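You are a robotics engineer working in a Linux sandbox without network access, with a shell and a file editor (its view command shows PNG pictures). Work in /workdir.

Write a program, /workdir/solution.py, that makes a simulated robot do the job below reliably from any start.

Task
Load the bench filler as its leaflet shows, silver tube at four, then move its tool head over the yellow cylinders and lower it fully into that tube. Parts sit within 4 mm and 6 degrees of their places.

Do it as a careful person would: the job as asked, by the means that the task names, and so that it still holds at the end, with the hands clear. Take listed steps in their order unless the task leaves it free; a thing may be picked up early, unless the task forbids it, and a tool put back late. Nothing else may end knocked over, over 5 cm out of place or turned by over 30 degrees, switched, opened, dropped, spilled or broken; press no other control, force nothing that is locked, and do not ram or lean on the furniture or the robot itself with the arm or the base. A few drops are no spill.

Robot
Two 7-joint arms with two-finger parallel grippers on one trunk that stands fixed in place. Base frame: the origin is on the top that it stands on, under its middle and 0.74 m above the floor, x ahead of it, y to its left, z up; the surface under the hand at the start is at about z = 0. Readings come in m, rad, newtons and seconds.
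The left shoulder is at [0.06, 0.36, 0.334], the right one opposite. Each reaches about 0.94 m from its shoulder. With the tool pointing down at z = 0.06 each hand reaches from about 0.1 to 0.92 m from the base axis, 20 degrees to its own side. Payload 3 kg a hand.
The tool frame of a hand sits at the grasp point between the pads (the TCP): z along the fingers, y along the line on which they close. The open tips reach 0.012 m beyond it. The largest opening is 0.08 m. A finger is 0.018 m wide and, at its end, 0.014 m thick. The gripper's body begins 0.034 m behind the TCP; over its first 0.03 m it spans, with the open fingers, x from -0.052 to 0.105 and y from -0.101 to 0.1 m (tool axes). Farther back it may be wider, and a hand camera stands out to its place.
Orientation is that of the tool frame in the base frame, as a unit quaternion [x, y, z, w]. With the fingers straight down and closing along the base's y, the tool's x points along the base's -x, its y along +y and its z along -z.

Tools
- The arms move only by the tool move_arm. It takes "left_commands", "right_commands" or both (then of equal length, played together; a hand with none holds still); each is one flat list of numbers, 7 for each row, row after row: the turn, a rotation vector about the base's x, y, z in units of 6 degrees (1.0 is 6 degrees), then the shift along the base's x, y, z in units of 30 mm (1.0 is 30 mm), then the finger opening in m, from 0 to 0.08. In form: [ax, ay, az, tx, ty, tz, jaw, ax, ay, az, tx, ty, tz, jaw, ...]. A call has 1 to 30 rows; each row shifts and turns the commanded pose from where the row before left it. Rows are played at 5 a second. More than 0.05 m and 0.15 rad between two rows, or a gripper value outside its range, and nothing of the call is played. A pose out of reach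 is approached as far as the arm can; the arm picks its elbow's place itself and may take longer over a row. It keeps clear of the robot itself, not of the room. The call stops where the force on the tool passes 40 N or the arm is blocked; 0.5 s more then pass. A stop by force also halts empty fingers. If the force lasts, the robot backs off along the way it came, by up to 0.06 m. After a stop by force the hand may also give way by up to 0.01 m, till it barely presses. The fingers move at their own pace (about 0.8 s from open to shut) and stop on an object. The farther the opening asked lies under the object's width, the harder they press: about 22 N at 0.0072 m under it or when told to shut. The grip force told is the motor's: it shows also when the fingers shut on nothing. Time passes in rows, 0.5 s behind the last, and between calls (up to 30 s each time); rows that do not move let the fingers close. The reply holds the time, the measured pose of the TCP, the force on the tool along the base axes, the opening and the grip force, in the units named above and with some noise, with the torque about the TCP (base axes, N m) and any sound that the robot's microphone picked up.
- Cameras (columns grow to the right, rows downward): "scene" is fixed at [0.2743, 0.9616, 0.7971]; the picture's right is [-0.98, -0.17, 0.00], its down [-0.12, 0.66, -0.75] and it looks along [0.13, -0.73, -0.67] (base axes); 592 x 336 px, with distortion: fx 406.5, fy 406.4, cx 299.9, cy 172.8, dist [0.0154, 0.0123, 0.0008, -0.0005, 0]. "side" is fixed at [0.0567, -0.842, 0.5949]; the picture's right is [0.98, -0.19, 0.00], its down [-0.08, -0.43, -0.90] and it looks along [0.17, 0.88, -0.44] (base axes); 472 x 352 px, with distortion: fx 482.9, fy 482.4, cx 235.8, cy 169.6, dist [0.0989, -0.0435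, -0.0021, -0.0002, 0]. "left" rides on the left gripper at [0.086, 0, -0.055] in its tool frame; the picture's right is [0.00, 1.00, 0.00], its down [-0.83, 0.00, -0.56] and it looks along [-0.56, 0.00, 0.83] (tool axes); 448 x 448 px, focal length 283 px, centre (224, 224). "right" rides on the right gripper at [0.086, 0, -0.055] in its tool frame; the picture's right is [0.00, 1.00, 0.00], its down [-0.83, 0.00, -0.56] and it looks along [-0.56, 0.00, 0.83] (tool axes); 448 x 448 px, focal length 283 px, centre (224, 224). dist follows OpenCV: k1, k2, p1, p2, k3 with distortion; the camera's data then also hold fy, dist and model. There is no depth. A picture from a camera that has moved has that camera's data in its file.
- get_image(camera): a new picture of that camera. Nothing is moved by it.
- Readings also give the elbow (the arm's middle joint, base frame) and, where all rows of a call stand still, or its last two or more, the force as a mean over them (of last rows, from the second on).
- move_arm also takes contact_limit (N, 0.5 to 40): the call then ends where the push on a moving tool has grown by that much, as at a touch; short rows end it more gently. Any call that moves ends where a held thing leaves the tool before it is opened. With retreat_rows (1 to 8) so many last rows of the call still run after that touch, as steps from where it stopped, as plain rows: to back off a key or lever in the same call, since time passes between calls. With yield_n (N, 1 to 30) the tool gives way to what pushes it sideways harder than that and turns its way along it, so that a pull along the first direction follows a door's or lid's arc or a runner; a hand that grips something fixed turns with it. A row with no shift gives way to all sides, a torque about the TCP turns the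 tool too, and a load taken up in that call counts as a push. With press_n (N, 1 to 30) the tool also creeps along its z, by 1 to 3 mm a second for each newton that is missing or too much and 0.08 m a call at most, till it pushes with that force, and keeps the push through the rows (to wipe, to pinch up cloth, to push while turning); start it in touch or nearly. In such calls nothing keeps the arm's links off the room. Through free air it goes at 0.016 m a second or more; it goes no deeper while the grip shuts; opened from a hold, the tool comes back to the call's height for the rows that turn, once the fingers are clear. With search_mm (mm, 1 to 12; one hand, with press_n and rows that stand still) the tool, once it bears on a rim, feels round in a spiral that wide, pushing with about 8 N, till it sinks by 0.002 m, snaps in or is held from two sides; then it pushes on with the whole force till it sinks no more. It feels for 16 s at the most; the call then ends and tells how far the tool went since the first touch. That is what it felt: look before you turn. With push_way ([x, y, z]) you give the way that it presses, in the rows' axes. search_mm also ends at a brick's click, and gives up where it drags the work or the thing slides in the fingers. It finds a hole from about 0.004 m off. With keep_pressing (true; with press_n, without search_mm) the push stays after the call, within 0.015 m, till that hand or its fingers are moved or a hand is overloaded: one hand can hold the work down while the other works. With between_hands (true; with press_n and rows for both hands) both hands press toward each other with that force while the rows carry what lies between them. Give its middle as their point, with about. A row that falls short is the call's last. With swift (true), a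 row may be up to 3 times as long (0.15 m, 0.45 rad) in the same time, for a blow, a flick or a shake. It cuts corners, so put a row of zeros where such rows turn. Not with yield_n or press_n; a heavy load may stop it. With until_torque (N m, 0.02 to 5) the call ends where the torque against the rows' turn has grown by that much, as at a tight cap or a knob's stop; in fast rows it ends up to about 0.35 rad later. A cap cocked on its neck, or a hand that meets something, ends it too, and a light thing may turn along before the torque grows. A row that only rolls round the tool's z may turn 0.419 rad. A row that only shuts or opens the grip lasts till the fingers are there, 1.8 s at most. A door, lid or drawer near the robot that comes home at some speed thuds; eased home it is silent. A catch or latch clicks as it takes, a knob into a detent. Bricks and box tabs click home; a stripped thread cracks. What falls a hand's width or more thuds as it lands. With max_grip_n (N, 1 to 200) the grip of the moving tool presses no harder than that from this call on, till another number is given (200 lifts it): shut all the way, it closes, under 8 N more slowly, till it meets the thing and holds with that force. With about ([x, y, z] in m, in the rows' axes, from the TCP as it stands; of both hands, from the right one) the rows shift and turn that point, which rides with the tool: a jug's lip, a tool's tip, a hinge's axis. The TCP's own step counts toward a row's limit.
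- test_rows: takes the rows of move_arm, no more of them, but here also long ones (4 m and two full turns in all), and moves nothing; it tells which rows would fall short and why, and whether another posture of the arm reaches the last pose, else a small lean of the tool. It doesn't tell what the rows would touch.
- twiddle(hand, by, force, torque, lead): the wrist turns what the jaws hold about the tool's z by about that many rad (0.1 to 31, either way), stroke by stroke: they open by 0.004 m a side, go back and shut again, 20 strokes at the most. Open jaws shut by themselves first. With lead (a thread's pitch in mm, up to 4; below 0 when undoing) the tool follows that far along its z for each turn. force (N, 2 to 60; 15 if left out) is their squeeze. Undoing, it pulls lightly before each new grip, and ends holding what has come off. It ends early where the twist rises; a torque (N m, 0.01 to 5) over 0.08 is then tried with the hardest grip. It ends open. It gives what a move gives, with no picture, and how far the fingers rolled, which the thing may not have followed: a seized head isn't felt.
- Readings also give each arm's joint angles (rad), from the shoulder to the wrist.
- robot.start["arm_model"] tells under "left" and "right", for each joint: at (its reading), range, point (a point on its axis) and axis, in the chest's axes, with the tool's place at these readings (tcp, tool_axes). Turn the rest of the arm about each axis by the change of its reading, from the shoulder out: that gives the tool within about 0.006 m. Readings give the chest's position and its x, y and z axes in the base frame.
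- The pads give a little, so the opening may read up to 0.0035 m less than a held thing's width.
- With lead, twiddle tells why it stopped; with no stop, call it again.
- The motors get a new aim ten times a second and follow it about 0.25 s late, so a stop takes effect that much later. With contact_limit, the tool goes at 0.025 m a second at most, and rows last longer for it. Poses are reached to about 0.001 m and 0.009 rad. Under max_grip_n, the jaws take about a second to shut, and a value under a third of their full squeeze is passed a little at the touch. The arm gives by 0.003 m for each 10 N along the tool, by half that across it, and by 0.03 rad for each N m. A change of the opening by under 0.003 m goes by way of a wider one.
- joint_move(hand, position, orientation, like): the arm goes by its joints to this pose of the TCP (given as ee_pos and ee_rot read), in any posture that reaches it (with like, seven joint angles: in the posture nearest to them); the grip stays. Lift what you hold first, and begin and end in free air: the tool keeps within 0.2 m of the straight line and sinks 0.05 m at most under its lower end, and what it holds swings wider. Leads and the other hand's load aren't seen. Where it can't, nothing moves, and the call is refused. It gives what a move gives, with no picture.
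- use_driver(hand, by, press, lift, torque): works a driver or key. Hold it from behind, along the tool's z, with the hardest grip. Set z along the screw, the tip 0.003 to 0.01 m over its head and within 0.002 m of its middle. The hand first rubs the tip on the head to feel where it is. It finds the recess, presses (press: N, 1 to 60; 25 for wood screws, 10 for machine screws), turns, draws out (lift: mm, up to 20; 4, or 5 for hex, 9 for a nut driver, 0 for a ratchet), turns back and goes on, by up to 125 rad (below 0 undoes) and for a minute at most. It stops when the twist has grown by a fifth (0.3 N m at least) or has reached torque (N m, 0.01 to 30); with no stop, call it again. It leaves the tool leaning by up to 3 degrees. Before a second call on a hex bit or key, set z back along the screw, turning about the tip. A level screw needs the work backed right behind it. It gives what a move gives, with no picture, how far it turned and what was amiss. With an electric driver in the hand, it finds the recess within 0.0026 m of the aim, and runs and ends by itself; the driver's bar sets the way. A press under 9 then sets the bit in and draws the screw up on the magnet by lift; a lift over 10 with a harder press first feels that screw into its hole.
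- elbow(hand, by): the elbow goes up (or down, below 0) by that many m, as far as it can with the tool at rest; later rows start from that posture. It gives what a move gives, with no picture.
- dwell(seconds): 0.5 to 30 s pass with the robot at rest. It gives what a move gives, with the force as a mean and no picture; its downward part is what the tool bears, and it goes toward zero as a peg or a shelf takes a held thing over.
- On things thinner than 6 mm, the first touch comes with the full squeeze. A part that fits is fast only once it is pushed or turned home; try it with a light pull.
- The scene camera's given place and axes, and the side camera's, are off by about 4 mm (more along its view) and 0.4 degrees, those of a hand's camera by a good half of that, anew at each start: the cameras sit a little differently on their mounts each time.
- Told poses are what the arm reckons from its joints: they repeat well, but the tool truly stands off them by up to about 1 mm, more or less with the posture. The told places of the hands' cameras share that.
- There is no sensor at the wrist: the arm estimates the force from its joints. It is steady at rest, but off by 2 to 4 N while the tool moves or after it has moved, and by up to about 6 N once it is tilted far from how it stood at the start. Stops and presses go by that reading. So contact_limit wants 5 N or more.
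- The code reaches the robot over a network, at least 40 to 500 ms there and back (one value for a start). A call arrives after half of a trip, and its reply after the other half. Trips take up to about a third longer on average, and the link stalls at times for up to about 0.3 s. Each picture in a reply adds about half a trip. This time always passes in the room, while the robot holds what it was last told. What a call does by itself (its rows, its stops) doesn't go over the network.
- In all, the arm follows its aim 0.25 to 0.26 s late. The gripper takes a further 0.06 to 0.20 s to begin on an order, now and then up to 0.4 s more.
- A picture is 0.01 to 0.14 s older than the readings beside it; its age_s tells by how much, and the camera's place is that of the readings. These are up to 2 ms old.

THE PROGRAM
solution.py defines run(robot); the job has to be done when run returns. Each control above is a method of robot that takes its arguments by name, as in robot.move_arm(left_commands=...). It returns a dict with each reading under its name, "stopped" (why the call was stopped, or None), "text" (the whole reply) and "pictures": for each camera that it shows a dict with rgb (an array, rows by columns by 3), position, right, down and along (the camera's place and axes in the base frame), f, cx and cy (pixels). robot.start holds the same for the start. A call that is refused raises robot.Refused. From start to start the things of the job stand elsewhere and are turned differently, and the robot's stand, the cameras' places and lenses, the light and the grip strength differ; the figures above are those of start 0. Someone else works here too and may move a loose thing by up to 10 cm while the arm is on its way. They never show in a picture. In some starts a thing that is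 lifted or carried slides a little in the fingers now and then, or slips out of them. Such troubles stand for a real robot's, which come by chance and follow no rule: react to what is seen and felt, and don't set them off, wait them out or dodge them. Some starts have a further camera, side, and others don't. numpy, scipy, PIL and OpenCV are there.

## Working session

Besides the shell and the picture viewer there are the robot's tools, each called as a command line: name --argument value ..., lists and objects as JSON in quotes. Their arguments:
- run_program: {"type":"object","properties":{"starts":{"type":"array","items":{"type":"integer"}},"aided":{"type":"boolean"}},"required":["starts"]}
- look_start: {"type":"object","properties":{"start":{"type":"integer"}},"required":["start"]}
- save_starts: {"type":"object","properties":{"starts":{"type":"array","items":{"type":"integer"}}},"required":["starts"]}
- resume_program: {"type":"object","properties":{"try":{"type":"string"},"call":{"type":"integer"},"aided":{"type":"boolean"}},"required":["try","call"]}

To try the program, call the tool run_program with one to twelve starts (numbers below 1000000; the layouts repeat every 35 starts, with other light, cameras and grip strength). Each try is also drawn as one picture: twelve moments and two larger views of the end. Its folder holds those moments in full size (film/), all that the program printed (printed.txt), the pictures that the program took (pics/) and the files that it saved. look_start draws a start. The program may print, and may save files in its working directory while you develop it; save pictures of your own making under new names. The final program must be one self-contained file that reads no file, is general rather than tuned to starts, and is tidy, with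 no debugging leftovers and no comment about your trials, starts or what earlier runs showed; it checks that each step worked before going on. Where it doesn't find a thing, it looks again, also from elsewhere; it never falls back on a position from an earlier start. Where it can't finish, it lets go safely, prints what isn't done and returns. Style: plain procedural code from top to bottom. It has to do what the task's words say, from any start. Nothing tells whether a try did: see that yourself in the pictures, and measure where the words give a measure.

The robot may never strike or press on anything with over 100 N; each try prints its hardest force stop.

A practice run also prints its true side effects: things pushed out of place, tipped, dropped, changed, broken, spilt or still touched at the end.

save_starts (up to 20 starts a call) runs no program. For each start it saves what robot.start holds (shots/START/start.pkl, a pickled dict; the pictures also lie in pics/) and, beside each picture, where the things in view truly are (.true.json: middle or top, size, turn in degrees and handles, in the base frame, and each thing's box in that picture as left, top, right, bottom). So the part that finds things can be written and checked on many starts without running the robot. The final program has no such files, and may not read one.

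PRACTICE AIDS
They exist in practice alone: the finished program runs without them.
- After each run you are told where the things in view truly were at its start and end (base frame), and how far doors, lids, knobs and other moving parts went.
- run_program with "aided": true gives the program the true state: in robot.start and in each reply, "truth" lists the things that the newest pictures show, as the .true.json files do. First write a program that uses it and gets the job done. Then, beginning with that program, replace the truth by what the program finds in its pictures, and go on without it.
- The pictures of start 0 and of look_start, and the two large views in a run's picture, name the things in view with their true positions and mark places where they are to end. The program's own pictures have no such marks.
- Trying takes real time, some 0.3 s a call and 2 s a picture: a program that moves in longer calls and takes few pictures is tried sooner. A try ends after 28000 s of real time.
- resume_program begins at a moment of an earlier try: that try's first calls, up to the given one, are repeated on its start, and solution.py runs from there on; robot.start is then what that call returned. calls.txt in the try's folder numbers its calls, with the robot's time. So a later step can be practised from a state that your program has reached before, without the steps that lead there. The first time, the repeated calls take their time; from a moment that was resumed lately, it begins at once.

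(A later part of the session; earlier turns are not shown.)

View /workdir/v/a.png

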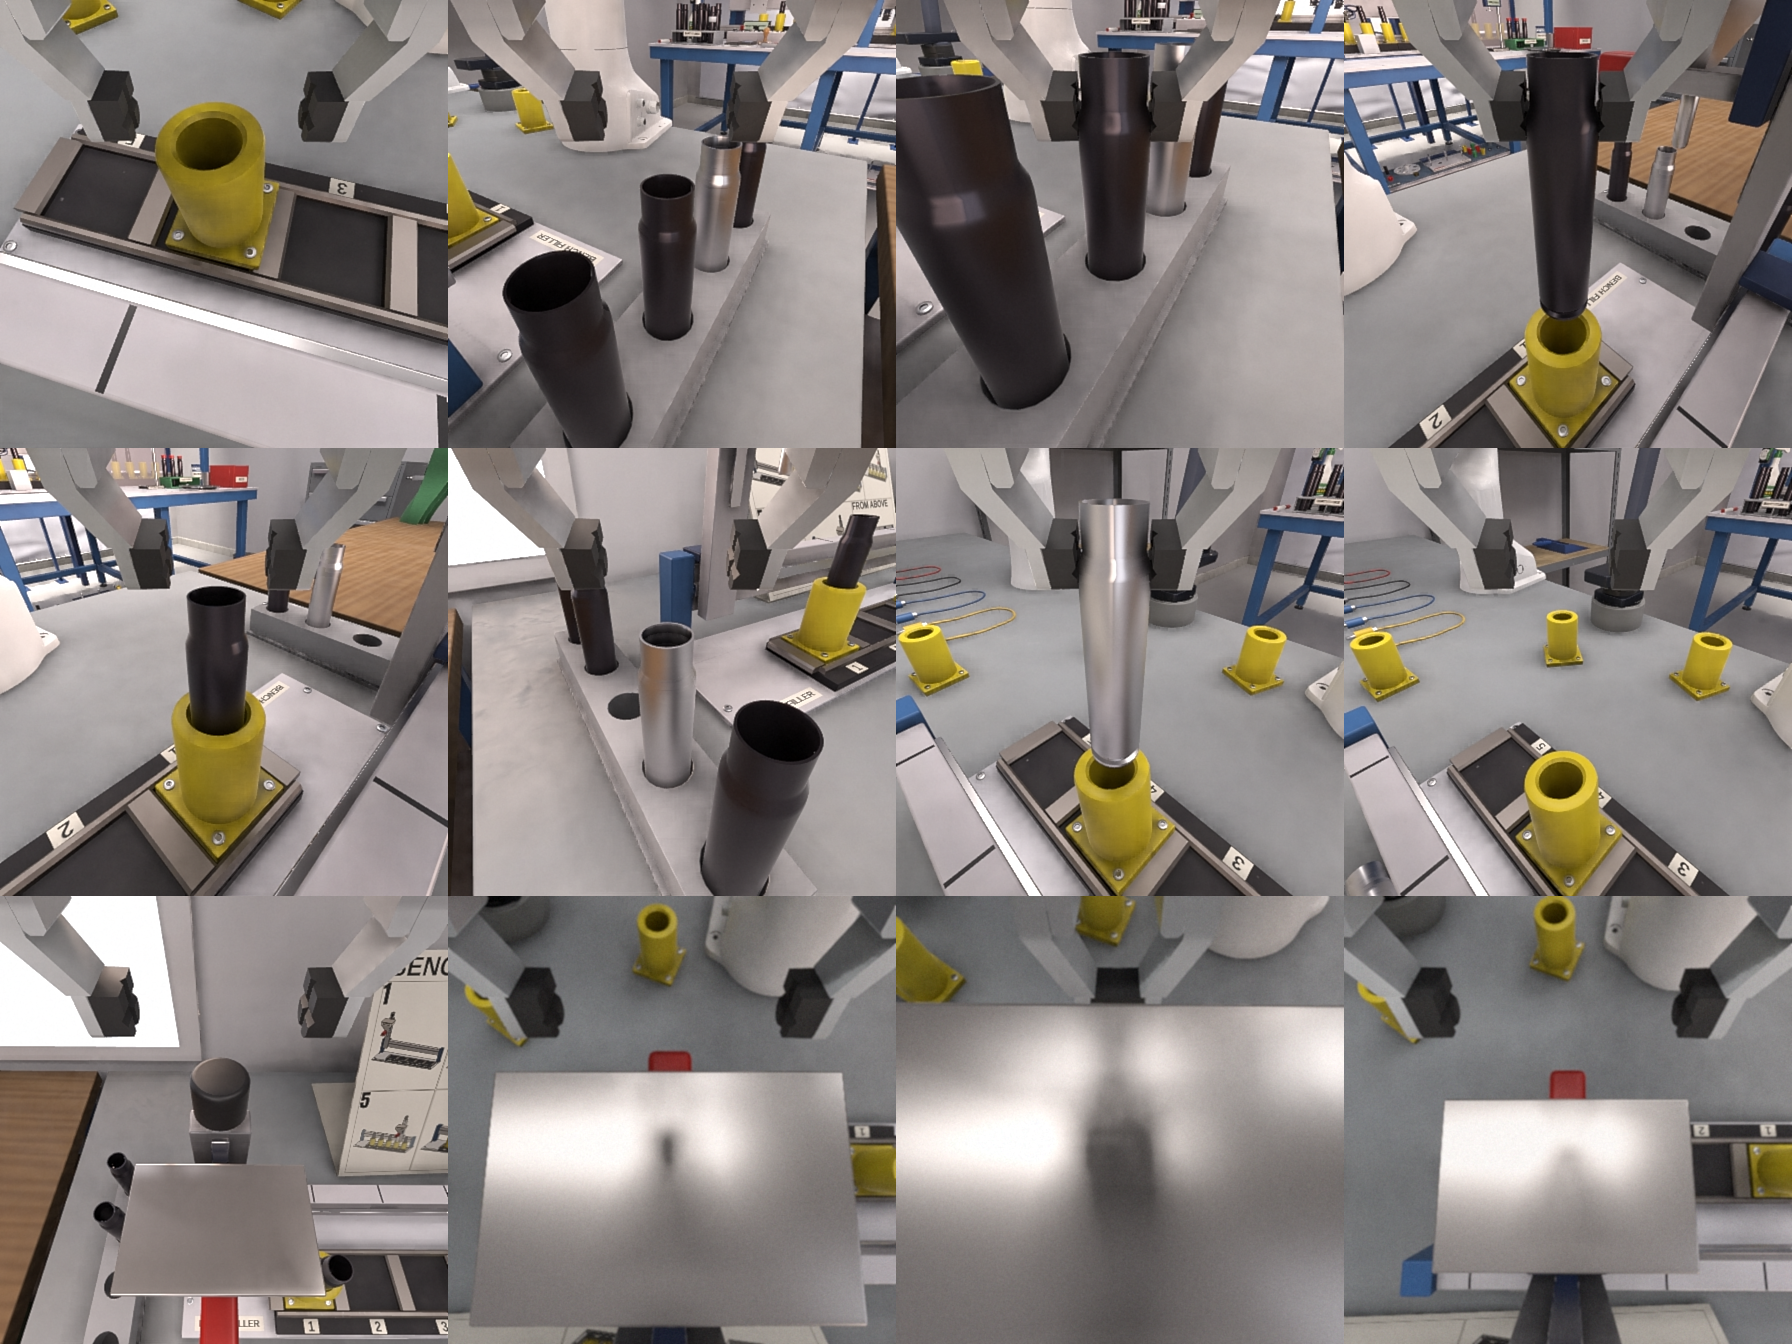

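```bash
cd /workdir && ls && cat src/a_head.py && cat src/b_kin.py
```

```text
geo.py
lib0.py
m1.py
m2.py
mont.py
pics
runs
shots
solution.py
src
start0
t1.py
t2.py
tab.py
tab2.py
v
"""Load the bench filler as its leaflet shows, then lower its head into the silver tube.

The leaflet's order: five yellow holders into the nests, a tube into each holder (the silver
one at four), the carriage to four, the head down. Lengths are in m, angles in rad unless
they are named degrees, and a pose is a 4 x 4 matrix in the base frame.
"""
import heapq
import itertools

import cv2
import numpy as np
from scipy import ndimage
from scipy.optimize import least_squares
from scipy.spatial.transform import Rotation

# The filler, in a frame on the table under nest 3: x toward the rail, y toward nest 1.
PITCH = 0.076
NEST_Y = {n: (3 - n) * PITCH for n in range(1, 6)}
NEST_FLOOR, NEST_RIM = 0.016, 0.022
LABEL_X, LABEL_Z, LABEL_HALF = -0.0445, 0.0165, np.array([0.0065, 0.008])
CARRIAGE_HOME = 0.255
KNOB_X, KNOB_Z, KNOB_TOP, KNOB_RADIUS = 0.054, 0.308, 0.321, 0.014
HANDLE_X, HANDLE_Z, HEAD_STROKE = -0.045, 0.209, 0.04
RACK_X, RACK_Y, RACK_PITCH, RACK_FLOOR, RACK_TOP = -0.005, 0.375, 0.058, 0.005, 0.036
SILVER_NEST = 4

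# The parts, in a frame at the middle of the foot with z up the axis.
HOLDER_HEIGHT, HOLDER_RADIUS, BORE_RADIUS, BORE_FLOOR = 0.07, 0.0225, 0.014, 0.012
FLANGE_HALF, FLANGE_HEIGHT = 0.028, 0.006
TUBE_HEIGHT, TUBE_RADIUS, NECK_RADIUS, SHOULDER_HEIGHT = 0.115, 0.013, 0.011, 0.09

# The arms. The left one is the mirror image of the right one.
HANDS = ("left", "right")
UPPER_ARM = np.array([0.0825, 0.0, 0.316])
FOREARM = np.array([-0.0825, 0.0, 0.384])
WRIST = np.array([-0.088, 0.0, 0.207])
MIRROR = {"left": np.array([1.0, -1.0, 1.0]), "right": np.ones(3)}
DOWN = np.diag([-1.0, 1.0, -1.0])
UP = np.array([0.0, 0.0, 1.0])
OPEN = 0.08


# ---------------------------------------------------------------- geometry

def turn(axis, angle):
    """Rotation matrices about the axis 0, 1 or 2, for one angle or an array of them."""
    angle = np.asarray(angle, float)
    i, j = (axis + 1) % 3, (axis + 2) % 3
    rot = np.zeros(angle.shape + (3, 3))
    rot[..., axis, axis] = 1
    rot[..., i, i] = rot[..., j, j] = np.cos(angle)
    rot[..., j, i] = np.sin(angle)
    rot[..., i, j] = -rot[..., j, i]
    return rot


def frame(origin=(0, 0, 0), rot=np.eye(3)):
    pose = np.eye(4)
    pose[:3, :3], pose[:3, 3] = rot, origin
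    return pose


def inverse(pose):
    return frame(-pose[:3, :3].T @ pose[:3, 3], pose[:3, :3].T)


def shifted(pose, by):
    return frame(pose[:3, 3] + by, pose[:3, :3])


def nudged(pose, step):
    """The pose after a shift and a turn, six numbers in its own axes."""
    return pose @ frame(step[:3], Rotation.from_rotvec(step[3:]).as_matrix())


def apply(pose, points):
    return np.asarray(points, float) @ pose[:3, :3].T + pose[:3, 3]


def difference(a, b):
    """The shift and the rotation vector, in base axes, that lead from pose a to pose b."""
    return b[:3, 3] - a[:3, 3], Rotation.from_matrix(b[:3, :3] @ a[:3, :3].T).as_rotvec()


def length(v):
    return np.sqrt(np.sum(np.square(v), axis=-1))


def unit(v):
    return v / np.maximum(length(v), 1e-12)[..., None]


def pointing(yaw_degrees, lean_degrees=0.0):
    """Tool axes: fingers down, the hand leaning to its camera's side, then turned about z."""
    return turn(2, np.radians(yaw_degrees)) @ turn(1, -np.radians(lean_degrees)) @ DOWN


def tilt(pose):
    return np.arccos(np.clip(pose[2, 2], -1, 1))


# ---------------------------------------------------------------- kinematics

def links(q):
    """Origins and axes of a right arm's links, from its shoulder, for rows of joint angles."""
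    rots = [turn(2, q[..., 0])]
    for k in range(1, 7):
        rots.append(rots[-1] @ turn(2 - k % 2, q[..., k]))
    elbow = rots[2] @ UPPER_ARM
    wrist = elbow + rots[3] @ FOREARM
    tcp = wrist + rots[5] @ WRIST
    return [0 * tcp] * 3 + [elbow, wrist, wrist, tcp], rots


def to_arm(job, hand, pose):
    """A base pose as a right arm with its shoulder at the origin would see it."""
    m = MIRROR[hand]
    return frame((pose[:3, 3] - job["shoulder"][hand]) * m, pose[:3, :3] * np.outer(m, m))


def tool_at(job, hand, q):
    origins, rots = links(q)
    m = MIRROR[hand]
    return frame(origins[6] * m + job["shoulder"][hand], rots[6] * np.outer(m, m))


def strain(job, q):
    """How awkward postures are: near a joint's limit, or with the elbow swung aside."""
    room = np.minimum(q - job["range"][:, 0], job["range"][:, 1] - q)
    wanted = np.array([0.5, 0.4, 0.5, 0.2, 0.5, 0.4, 0.4])
    cost = 2 * np.sum(np.maximum(0, 1 - room / wanted) ** 2, axis=-1)
    cost = cost + 0.15 * q[..., 2] ** 2 + 0.2 * q[..., 4] ** 2 + 0.03 * q[..., 0] ** 2
    cost = cost + 4 * np.maximum(0, 1.2 - q[..., 3]) ** 2
    return np.where((room.min(axis=-1) > 0.02) & (q[..., 3] > 0.65), cost, np.inf)


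def postures(job, hand, pose):
    """The joint angles that reach a pose, one set for each of many angles of the last joint."""
    goal = to_arm(job, hand, pose)
    q7 = np.tile(np.linspace(*job["range"][6], 96), 2)
    branch = np.repeat([1.0, -1.0], 96)
    rot6 = goal[:3, :3] @ turn(2, -q7)
    wrist = goal[:3, 3] - rot6 @ WRIST
    a, b = length(UPPER_ARM), length(FOREARM)
    with np.errstate(invalid="ignore"):
        q4 = (np.arccos((length(wrist) ** 2 - a * a - b * b) / (2 * a * b))
              + np.arcsin(UPPER_ARM[0] / a) - np.arcsin(FOREARM[0] / b))
        in4 = FOREARM + turn(1, -q4) @ UPPER_ARM
        in6 = np.einsum("nij,ni->nj", rot6, wrist)
        q6 = (branch * np.arccos(in4[:, 2] / np.hypot(in6[:, 0], in6[:, 2]))
              - np.arctan2(in6[:, 0], in6[:, 2]))
        q6 = (q6 + 1.8) % (2 * np.pi) - 1.8
        in5 = np.einsum("nij,nj->ni", turn(1, q6), in6)
        q5 = np.angle((in4[:, 0] + 1j * in4[:, 1]) * (in5[:, 0] - 1j * in5[:, 1]))
        rot3 = rot6 @ turn(1, -q6) @ turn(2, -q5) @ turn(1, -q4)
        q = np.vstack([np.column_stack([
            np.arctan2(s * rot3[:, 1, 2], s * rot3[:, 0, 2]), s * np.arccos(rot3[:, 2, 2]),
            np.arctan2(s * rot3[:, 2, 1], -s * rot3[:, 2, 0]), q4, q5, q6, q7]) for s in (1, -1)])
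        cost = strain(job, q)
    order = np.argsort(cost)
    return q[order[cost[order] < 5]]


def follow(job, hand, q, poses):
    """The postures in which the arm passes through nearby poses from q, or None."""
    track = []
    for pose in poses:
        goal = to_arm(job, hand, pose)
        for _ in range(25):
            origins, rots = links(q)
            error = np.concatenate(difference(frame(origins[6], rots[6]), goal))
            if length(error) < 3e-4:
                break
            axes = np.array([rots[k][:, 2 - k % 2] for k in range(7)])
            jacobian = np.hstack([np.cross(axes, origins[6] - np.array(origins)), axes]).T
            room = np.minimum(q - job["range"][:, 0], job["range"][:, 1] - q)
            ease = np.clip(room / 0.15, 0.05, 1) ** 2
            step = ease * (jacobian.T @ np.linalg.solve(
                (jacobian * ease) @ jacobian.T + 1e-5 * np.eye(6), error))
            q = q + step * min(1.0, 0.2 / np.abs(step).max())
        else:
            return None
        if not np.isfinite(strain(job, q)):
            return None
        track.append(q)
    return np.array(track)


# ---------------------------------------------------------------- room to move

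def balls(start, end, count, radius):
    return np.column_stack([np.linspace(start, end, count), np.full(count, radius)])


def hand_balls(jaw):
    """Balls (x, y, z, radius) that fill the hand, in the tool frame of a right arm."""
    parts = [balls((x, -0.09, -0.045), (x, 0.09, -0.045), 15, 0.0125) for x in (-0.01, 0.01)]
    parts += [balls((0, -0.08, z), (0, 0.08, z), 9, 0.026) for z in (-0.062, -0.083)]
    parts += [balls((0, 0.085, -0.105), (0, 0.06, -0.105), 2, 0.023),
              balls((0, 0, -0.085), (0, 0, -0.085), 1, 0.036),
              balls((0, 0, -0.12), (0, 0, -0.15), 2, 0.047),
              balls((-0.012, -0.068, -0.118), (0.012, -0.068, -0.118), 2, 0.023),
              balls((-0.039, 0, -0.05), (-0.039, 0, -0.07), 2, 0.018),
              balls((0.04, 0, -0.084), (0.07, 0, -0.072), 3, 0.01),
              balls((0.093, 0, -0.062), (0.093, 0, -0.062), 1, 0.02)]
    for s in (-1, 1):
        parts += [balls((x, s * (jaw / 2 + 0.007), -0.005), (x, s * (jaw / 2 + 0.007), 0.005),
                        2, 0.0075) for x in (-0.003, 0.003)]
        parts.append(balls((0, s * (jaw / 2 + 0.012), -0.016),
                           (0, s * (jaw / 2 + 0.015), -0.028), 2, 0.012))
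    return np.vstack(parts)


LINK_BALLS = {
    3: np.vstack([balls((0, -0.05, 0), (0, 0.05, 0), 2, 0.065),
                  balls((-0.07, 0, 0.06), (-0.0825, 0, 0.17), 3, 0.062)]),
    4: np.vstack([balls((0, 0.06, -0.17), (0, 0.09, -0.06), 4, 0.038),
                  balls((0, 0.04, 0), (0, 0.078, 0), 2, 0.056)]),
    5: np.vstack([balls((0, -0.012, 0), (-0.04, -0.008, -0.005), 2, 0.053),
                  balls((-0.088, 0, 0.03), (-0.088, 0, -0.055), 4, 0.047)]),
}


def arm_balls(job, hand, q, jaw, load=None):
    """Centres (postures x balls x 3) and radii of an arm and of a load given in its tool frame."""
    origins, rots = links(np.atleast_2d(q))
    groups = list(LINK_BALLS.items()) + [(6, hand_balls(jaw))]
    if load is not None:
        groups.append((6, load * np.append(MIRROR[hand], 1)))
    centres = np.concatenate([b[:, :3] @ rots[k].transpose(0, 2, 1) + origins[k][:, None]
                              for k, b in groups], axis=1)
    return (centres * MIRROR[hand] + job["shoulder"][hand],
            np.concatenate([b[:, 3] for _, b in groups]))


def part_balls(kind, pose):
    if kind == "holder":
        edge = FLANGE_HALF - 0.005
        found = np.vstack([balls((0, 0, 0.024), (0, 0, 0.056), 3, 0.025)]
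                          + [balls((x, -edge, 0.005), (x, edge, 0.005), 4, 0.007)
                             for x in np.linspace(-edge, edge, 4)])
    else:
        found = balls((0, 0, 0.01), (0, 0, TUBE_HEIGHT - 0.01), 9, TUBE_RADIUS + 0.001)
    return np.column_stack([apply(pose, found[:, :3]), found[:, 3]])


def box(pose, x, y, z, rounding=0.0):
    """A solid between limits in a pose's axes; the rounding of its upright edges makes rods."""
    limits = np.array([x, y, z], float)
    half = (limits[:, 1] - limits[:, 0]) / 2 - [rounding, rounding, 0]
    return inverse(pose @ frame(limits.mean(axis=1))), half, rounding


def rod(pose, radius, z):
    return box(pose, (-radius, radius), (-radius, radius), z, radius)


def part_solids(part):
    if part["kind"] == "holder":
        side = (-FLANGE_HALF, FLANGE_HALF)
        return [rod(part["pose"], HOLDER_RADIUS, (0, HOLDER_HEIGHT)),
                box(part["pose"], side, side, (0, FLANGE_HEIGHT))]
    return [rod(part["pose"], TUBE_RADIUS, (0, TUBE_HEIGHT))]


def filler_solids(job):
    """The filler with its rack, by name."""
    base = job["filler"]
    carriage = base @ frame((0, job["carriage"], 0))
    head = carriage @ frame((0, 0, -job["lowered"]))
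    return {
        "plate": box(base, (-0.058, 0.096), (-0.197, 0.305), (0, 0.009)),
        "tray": box(base, (-0.053, 0.036), (-0.197, 0.197), (0, NEST_RIM)),
        "rail": box(base, (0.062, 0.094), (-0.19, 0.3), (0.055, 0.105)),
        "near post": box(base, (0.064, 0.096), (-0.197, -0.17), (0, 0.111)),
        "far post": box(base, (0.064, 0.096), (0.272, 0.302), (0, 0.111)),
        "slide": box(carriage, (0.06, 0.1), (-0.02, 0.02), (0.055, 0.115)),
        "column": box(carriage, (0.04, 0.067), (-0.015, 0.015), (0.05, 0.287)),
        "knob": rod(carriage @ frame((KNOB_X, 0, 0)), KNOB_RADIUS, (0.287, KNOB_TOP)),
        "hopper": box(head, (-0.029, 0.029), (-0.041, 0.041), (0.25, 0.288)),
        "funnel": box(head, (-0.022, 0.045), (-0.028, 0.028), (0.225, 0.25)),
        "bracket": box(head, (-0.022, 0.045), (-0.014, 0.014), (0.192, 0.225)),
        "handle": box(head, (-0.067, -0.022), (-0.011, 0.011), (0.198, 0.22)),
        "nozzle": rod(head, 0.006, (0.169, 0.2)),
        "rack": box(base @ frame((RACK_X, RACK_Y, 0)), (-0.147, 0.147), (-0.026, 0.026),
                    (0, RACK_TOP)),
    }


def room_solids(job):
    """The leaflets' stands, the test plate beside the filler, the arms' feet and the mast."""
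    base = job["filler"]
    solids = [box(base @ frame((0.135, 0, 0), turn(1, 0.63)), (0, 0.2), (-1.1, 0.115), (0, 0.33)),
              box(base, (0.41, 0.6), (-1.5, 1.5), (0, 1.5)),
              box(base, (0.085, 0.2), (-1.1, -0.43), (0, 0.05)),
              rod(frame(), 0.05, (0, 0.09)),
              box(frame(), (-0.12, 0.06), (-0.035, 0.035), (0.04, 0.1)),
              rod(frame((0, 0, 0.05), turn(1, -0.26)), 0.04, (0, 1.2))]
    for shoulder in job["shoulder"].values():
        foot = frame(shoulder * [1, 1, 0])
        solids += [box(foot, (-0.155, 0.078), (-0.097, 0.097), (0, 0.05), 0.07),
                   rod(foot, 0.072, (0, 0.22)), rod(foot, 0.1, (0.22, 0.4))]
    return solids


def obstacles(job, hand, without=()):
    """All that an arm must keep off, but for the named pieces and the given parts."""
    solids = room_solids(job)
    solids += [s for name, s in filler_solids(job).items() if name not in without]
    for part in job["parts"]:
        if part["pose"] is not None and part["name"] not in without:
            solids += part_solids(part)
    other = HANDS[hand == "left"]
    origins, rots = links(joints(job, other))
    m = MIRROR[other]
    for k, x, y, z in ((2, (-0.07, 0.15), (-0.12, 0.12), (0, 0.38)),
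                       (3, (-0.16, 0.06), (-0.13, 0.13), (-0.06, 0.45)),
                       (6, (-0.07, 0.12), (-0.11, 0.11), (-0.3, 0.02))):
        solids.append(box(frame(origins[k] * m + job["shoulder"][other],
                                rots[k] * np.outer(m, m)), x, y, z))
    return solids


def distance(solid, points):
    to_solid, half, rounding = solid
    over = np.abs(apply(to_solid, points)) - half
    flat = (np.hypot(np.maximum(over[..., 0], 0), np.maximum(over[..., 1], 0))
            + np.minimum(np.maximum(over[..., 0], over[..., 1]), 0) - rounding)
    return (np.hypot(np.maximum(flat, 0), np.maximum(over[..., 2], 0))
            + np.minimum(np.maximum(flat, over[..., 2]), 0))


def gaps(centres, radii, solids, enough=0.03):
    """For each set of balls, its gap to the solids and the table, up to enough."""
    gap = np.minimum(enough, (centres[..., 2] - radii).min(axis=1) + 0.008)
    low = (centres - radii[:, None]).min(axis=1) - enough
    high = (centres + radii[:, None]).max(axis=1) + enough
    for solid in solids:
        to_solid, half, rounding = solid
        middle = -to_solid[:3, 3] @ to_solid[:3, :3]
        extent = (half + rounding) @ np.abs(to_solid[:3, :3])
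        near = np.all((low < middle + extent) & (high > middle - extent), axis=1) & (gap > -0.01)
        if near.any():
            gap[near] = np.minimum(gap[near], (distance(solid, centres[near]) - radii).min(axis=1))
    return gap


def clearance(job, hand, q, solids, jaw, load=None, sweep=None):
    """The arm's gap in each posture, also while it is shifted from there by the sweep."""
    centres, radii = arm_balls(job, hand, q, jaw, load)
    gap = gaps(centres, radii, solids)
    if sweep is not None:
        for share in np.linspace(0, 1, int(length(sweep) / 0.03) + 2)[1:]:
            free = gap > 0
            if free.any():
                gap[free] = np.minimum(gap[free], gaps(centres[free] + share * sweep, radii, solids))
    return gap
```

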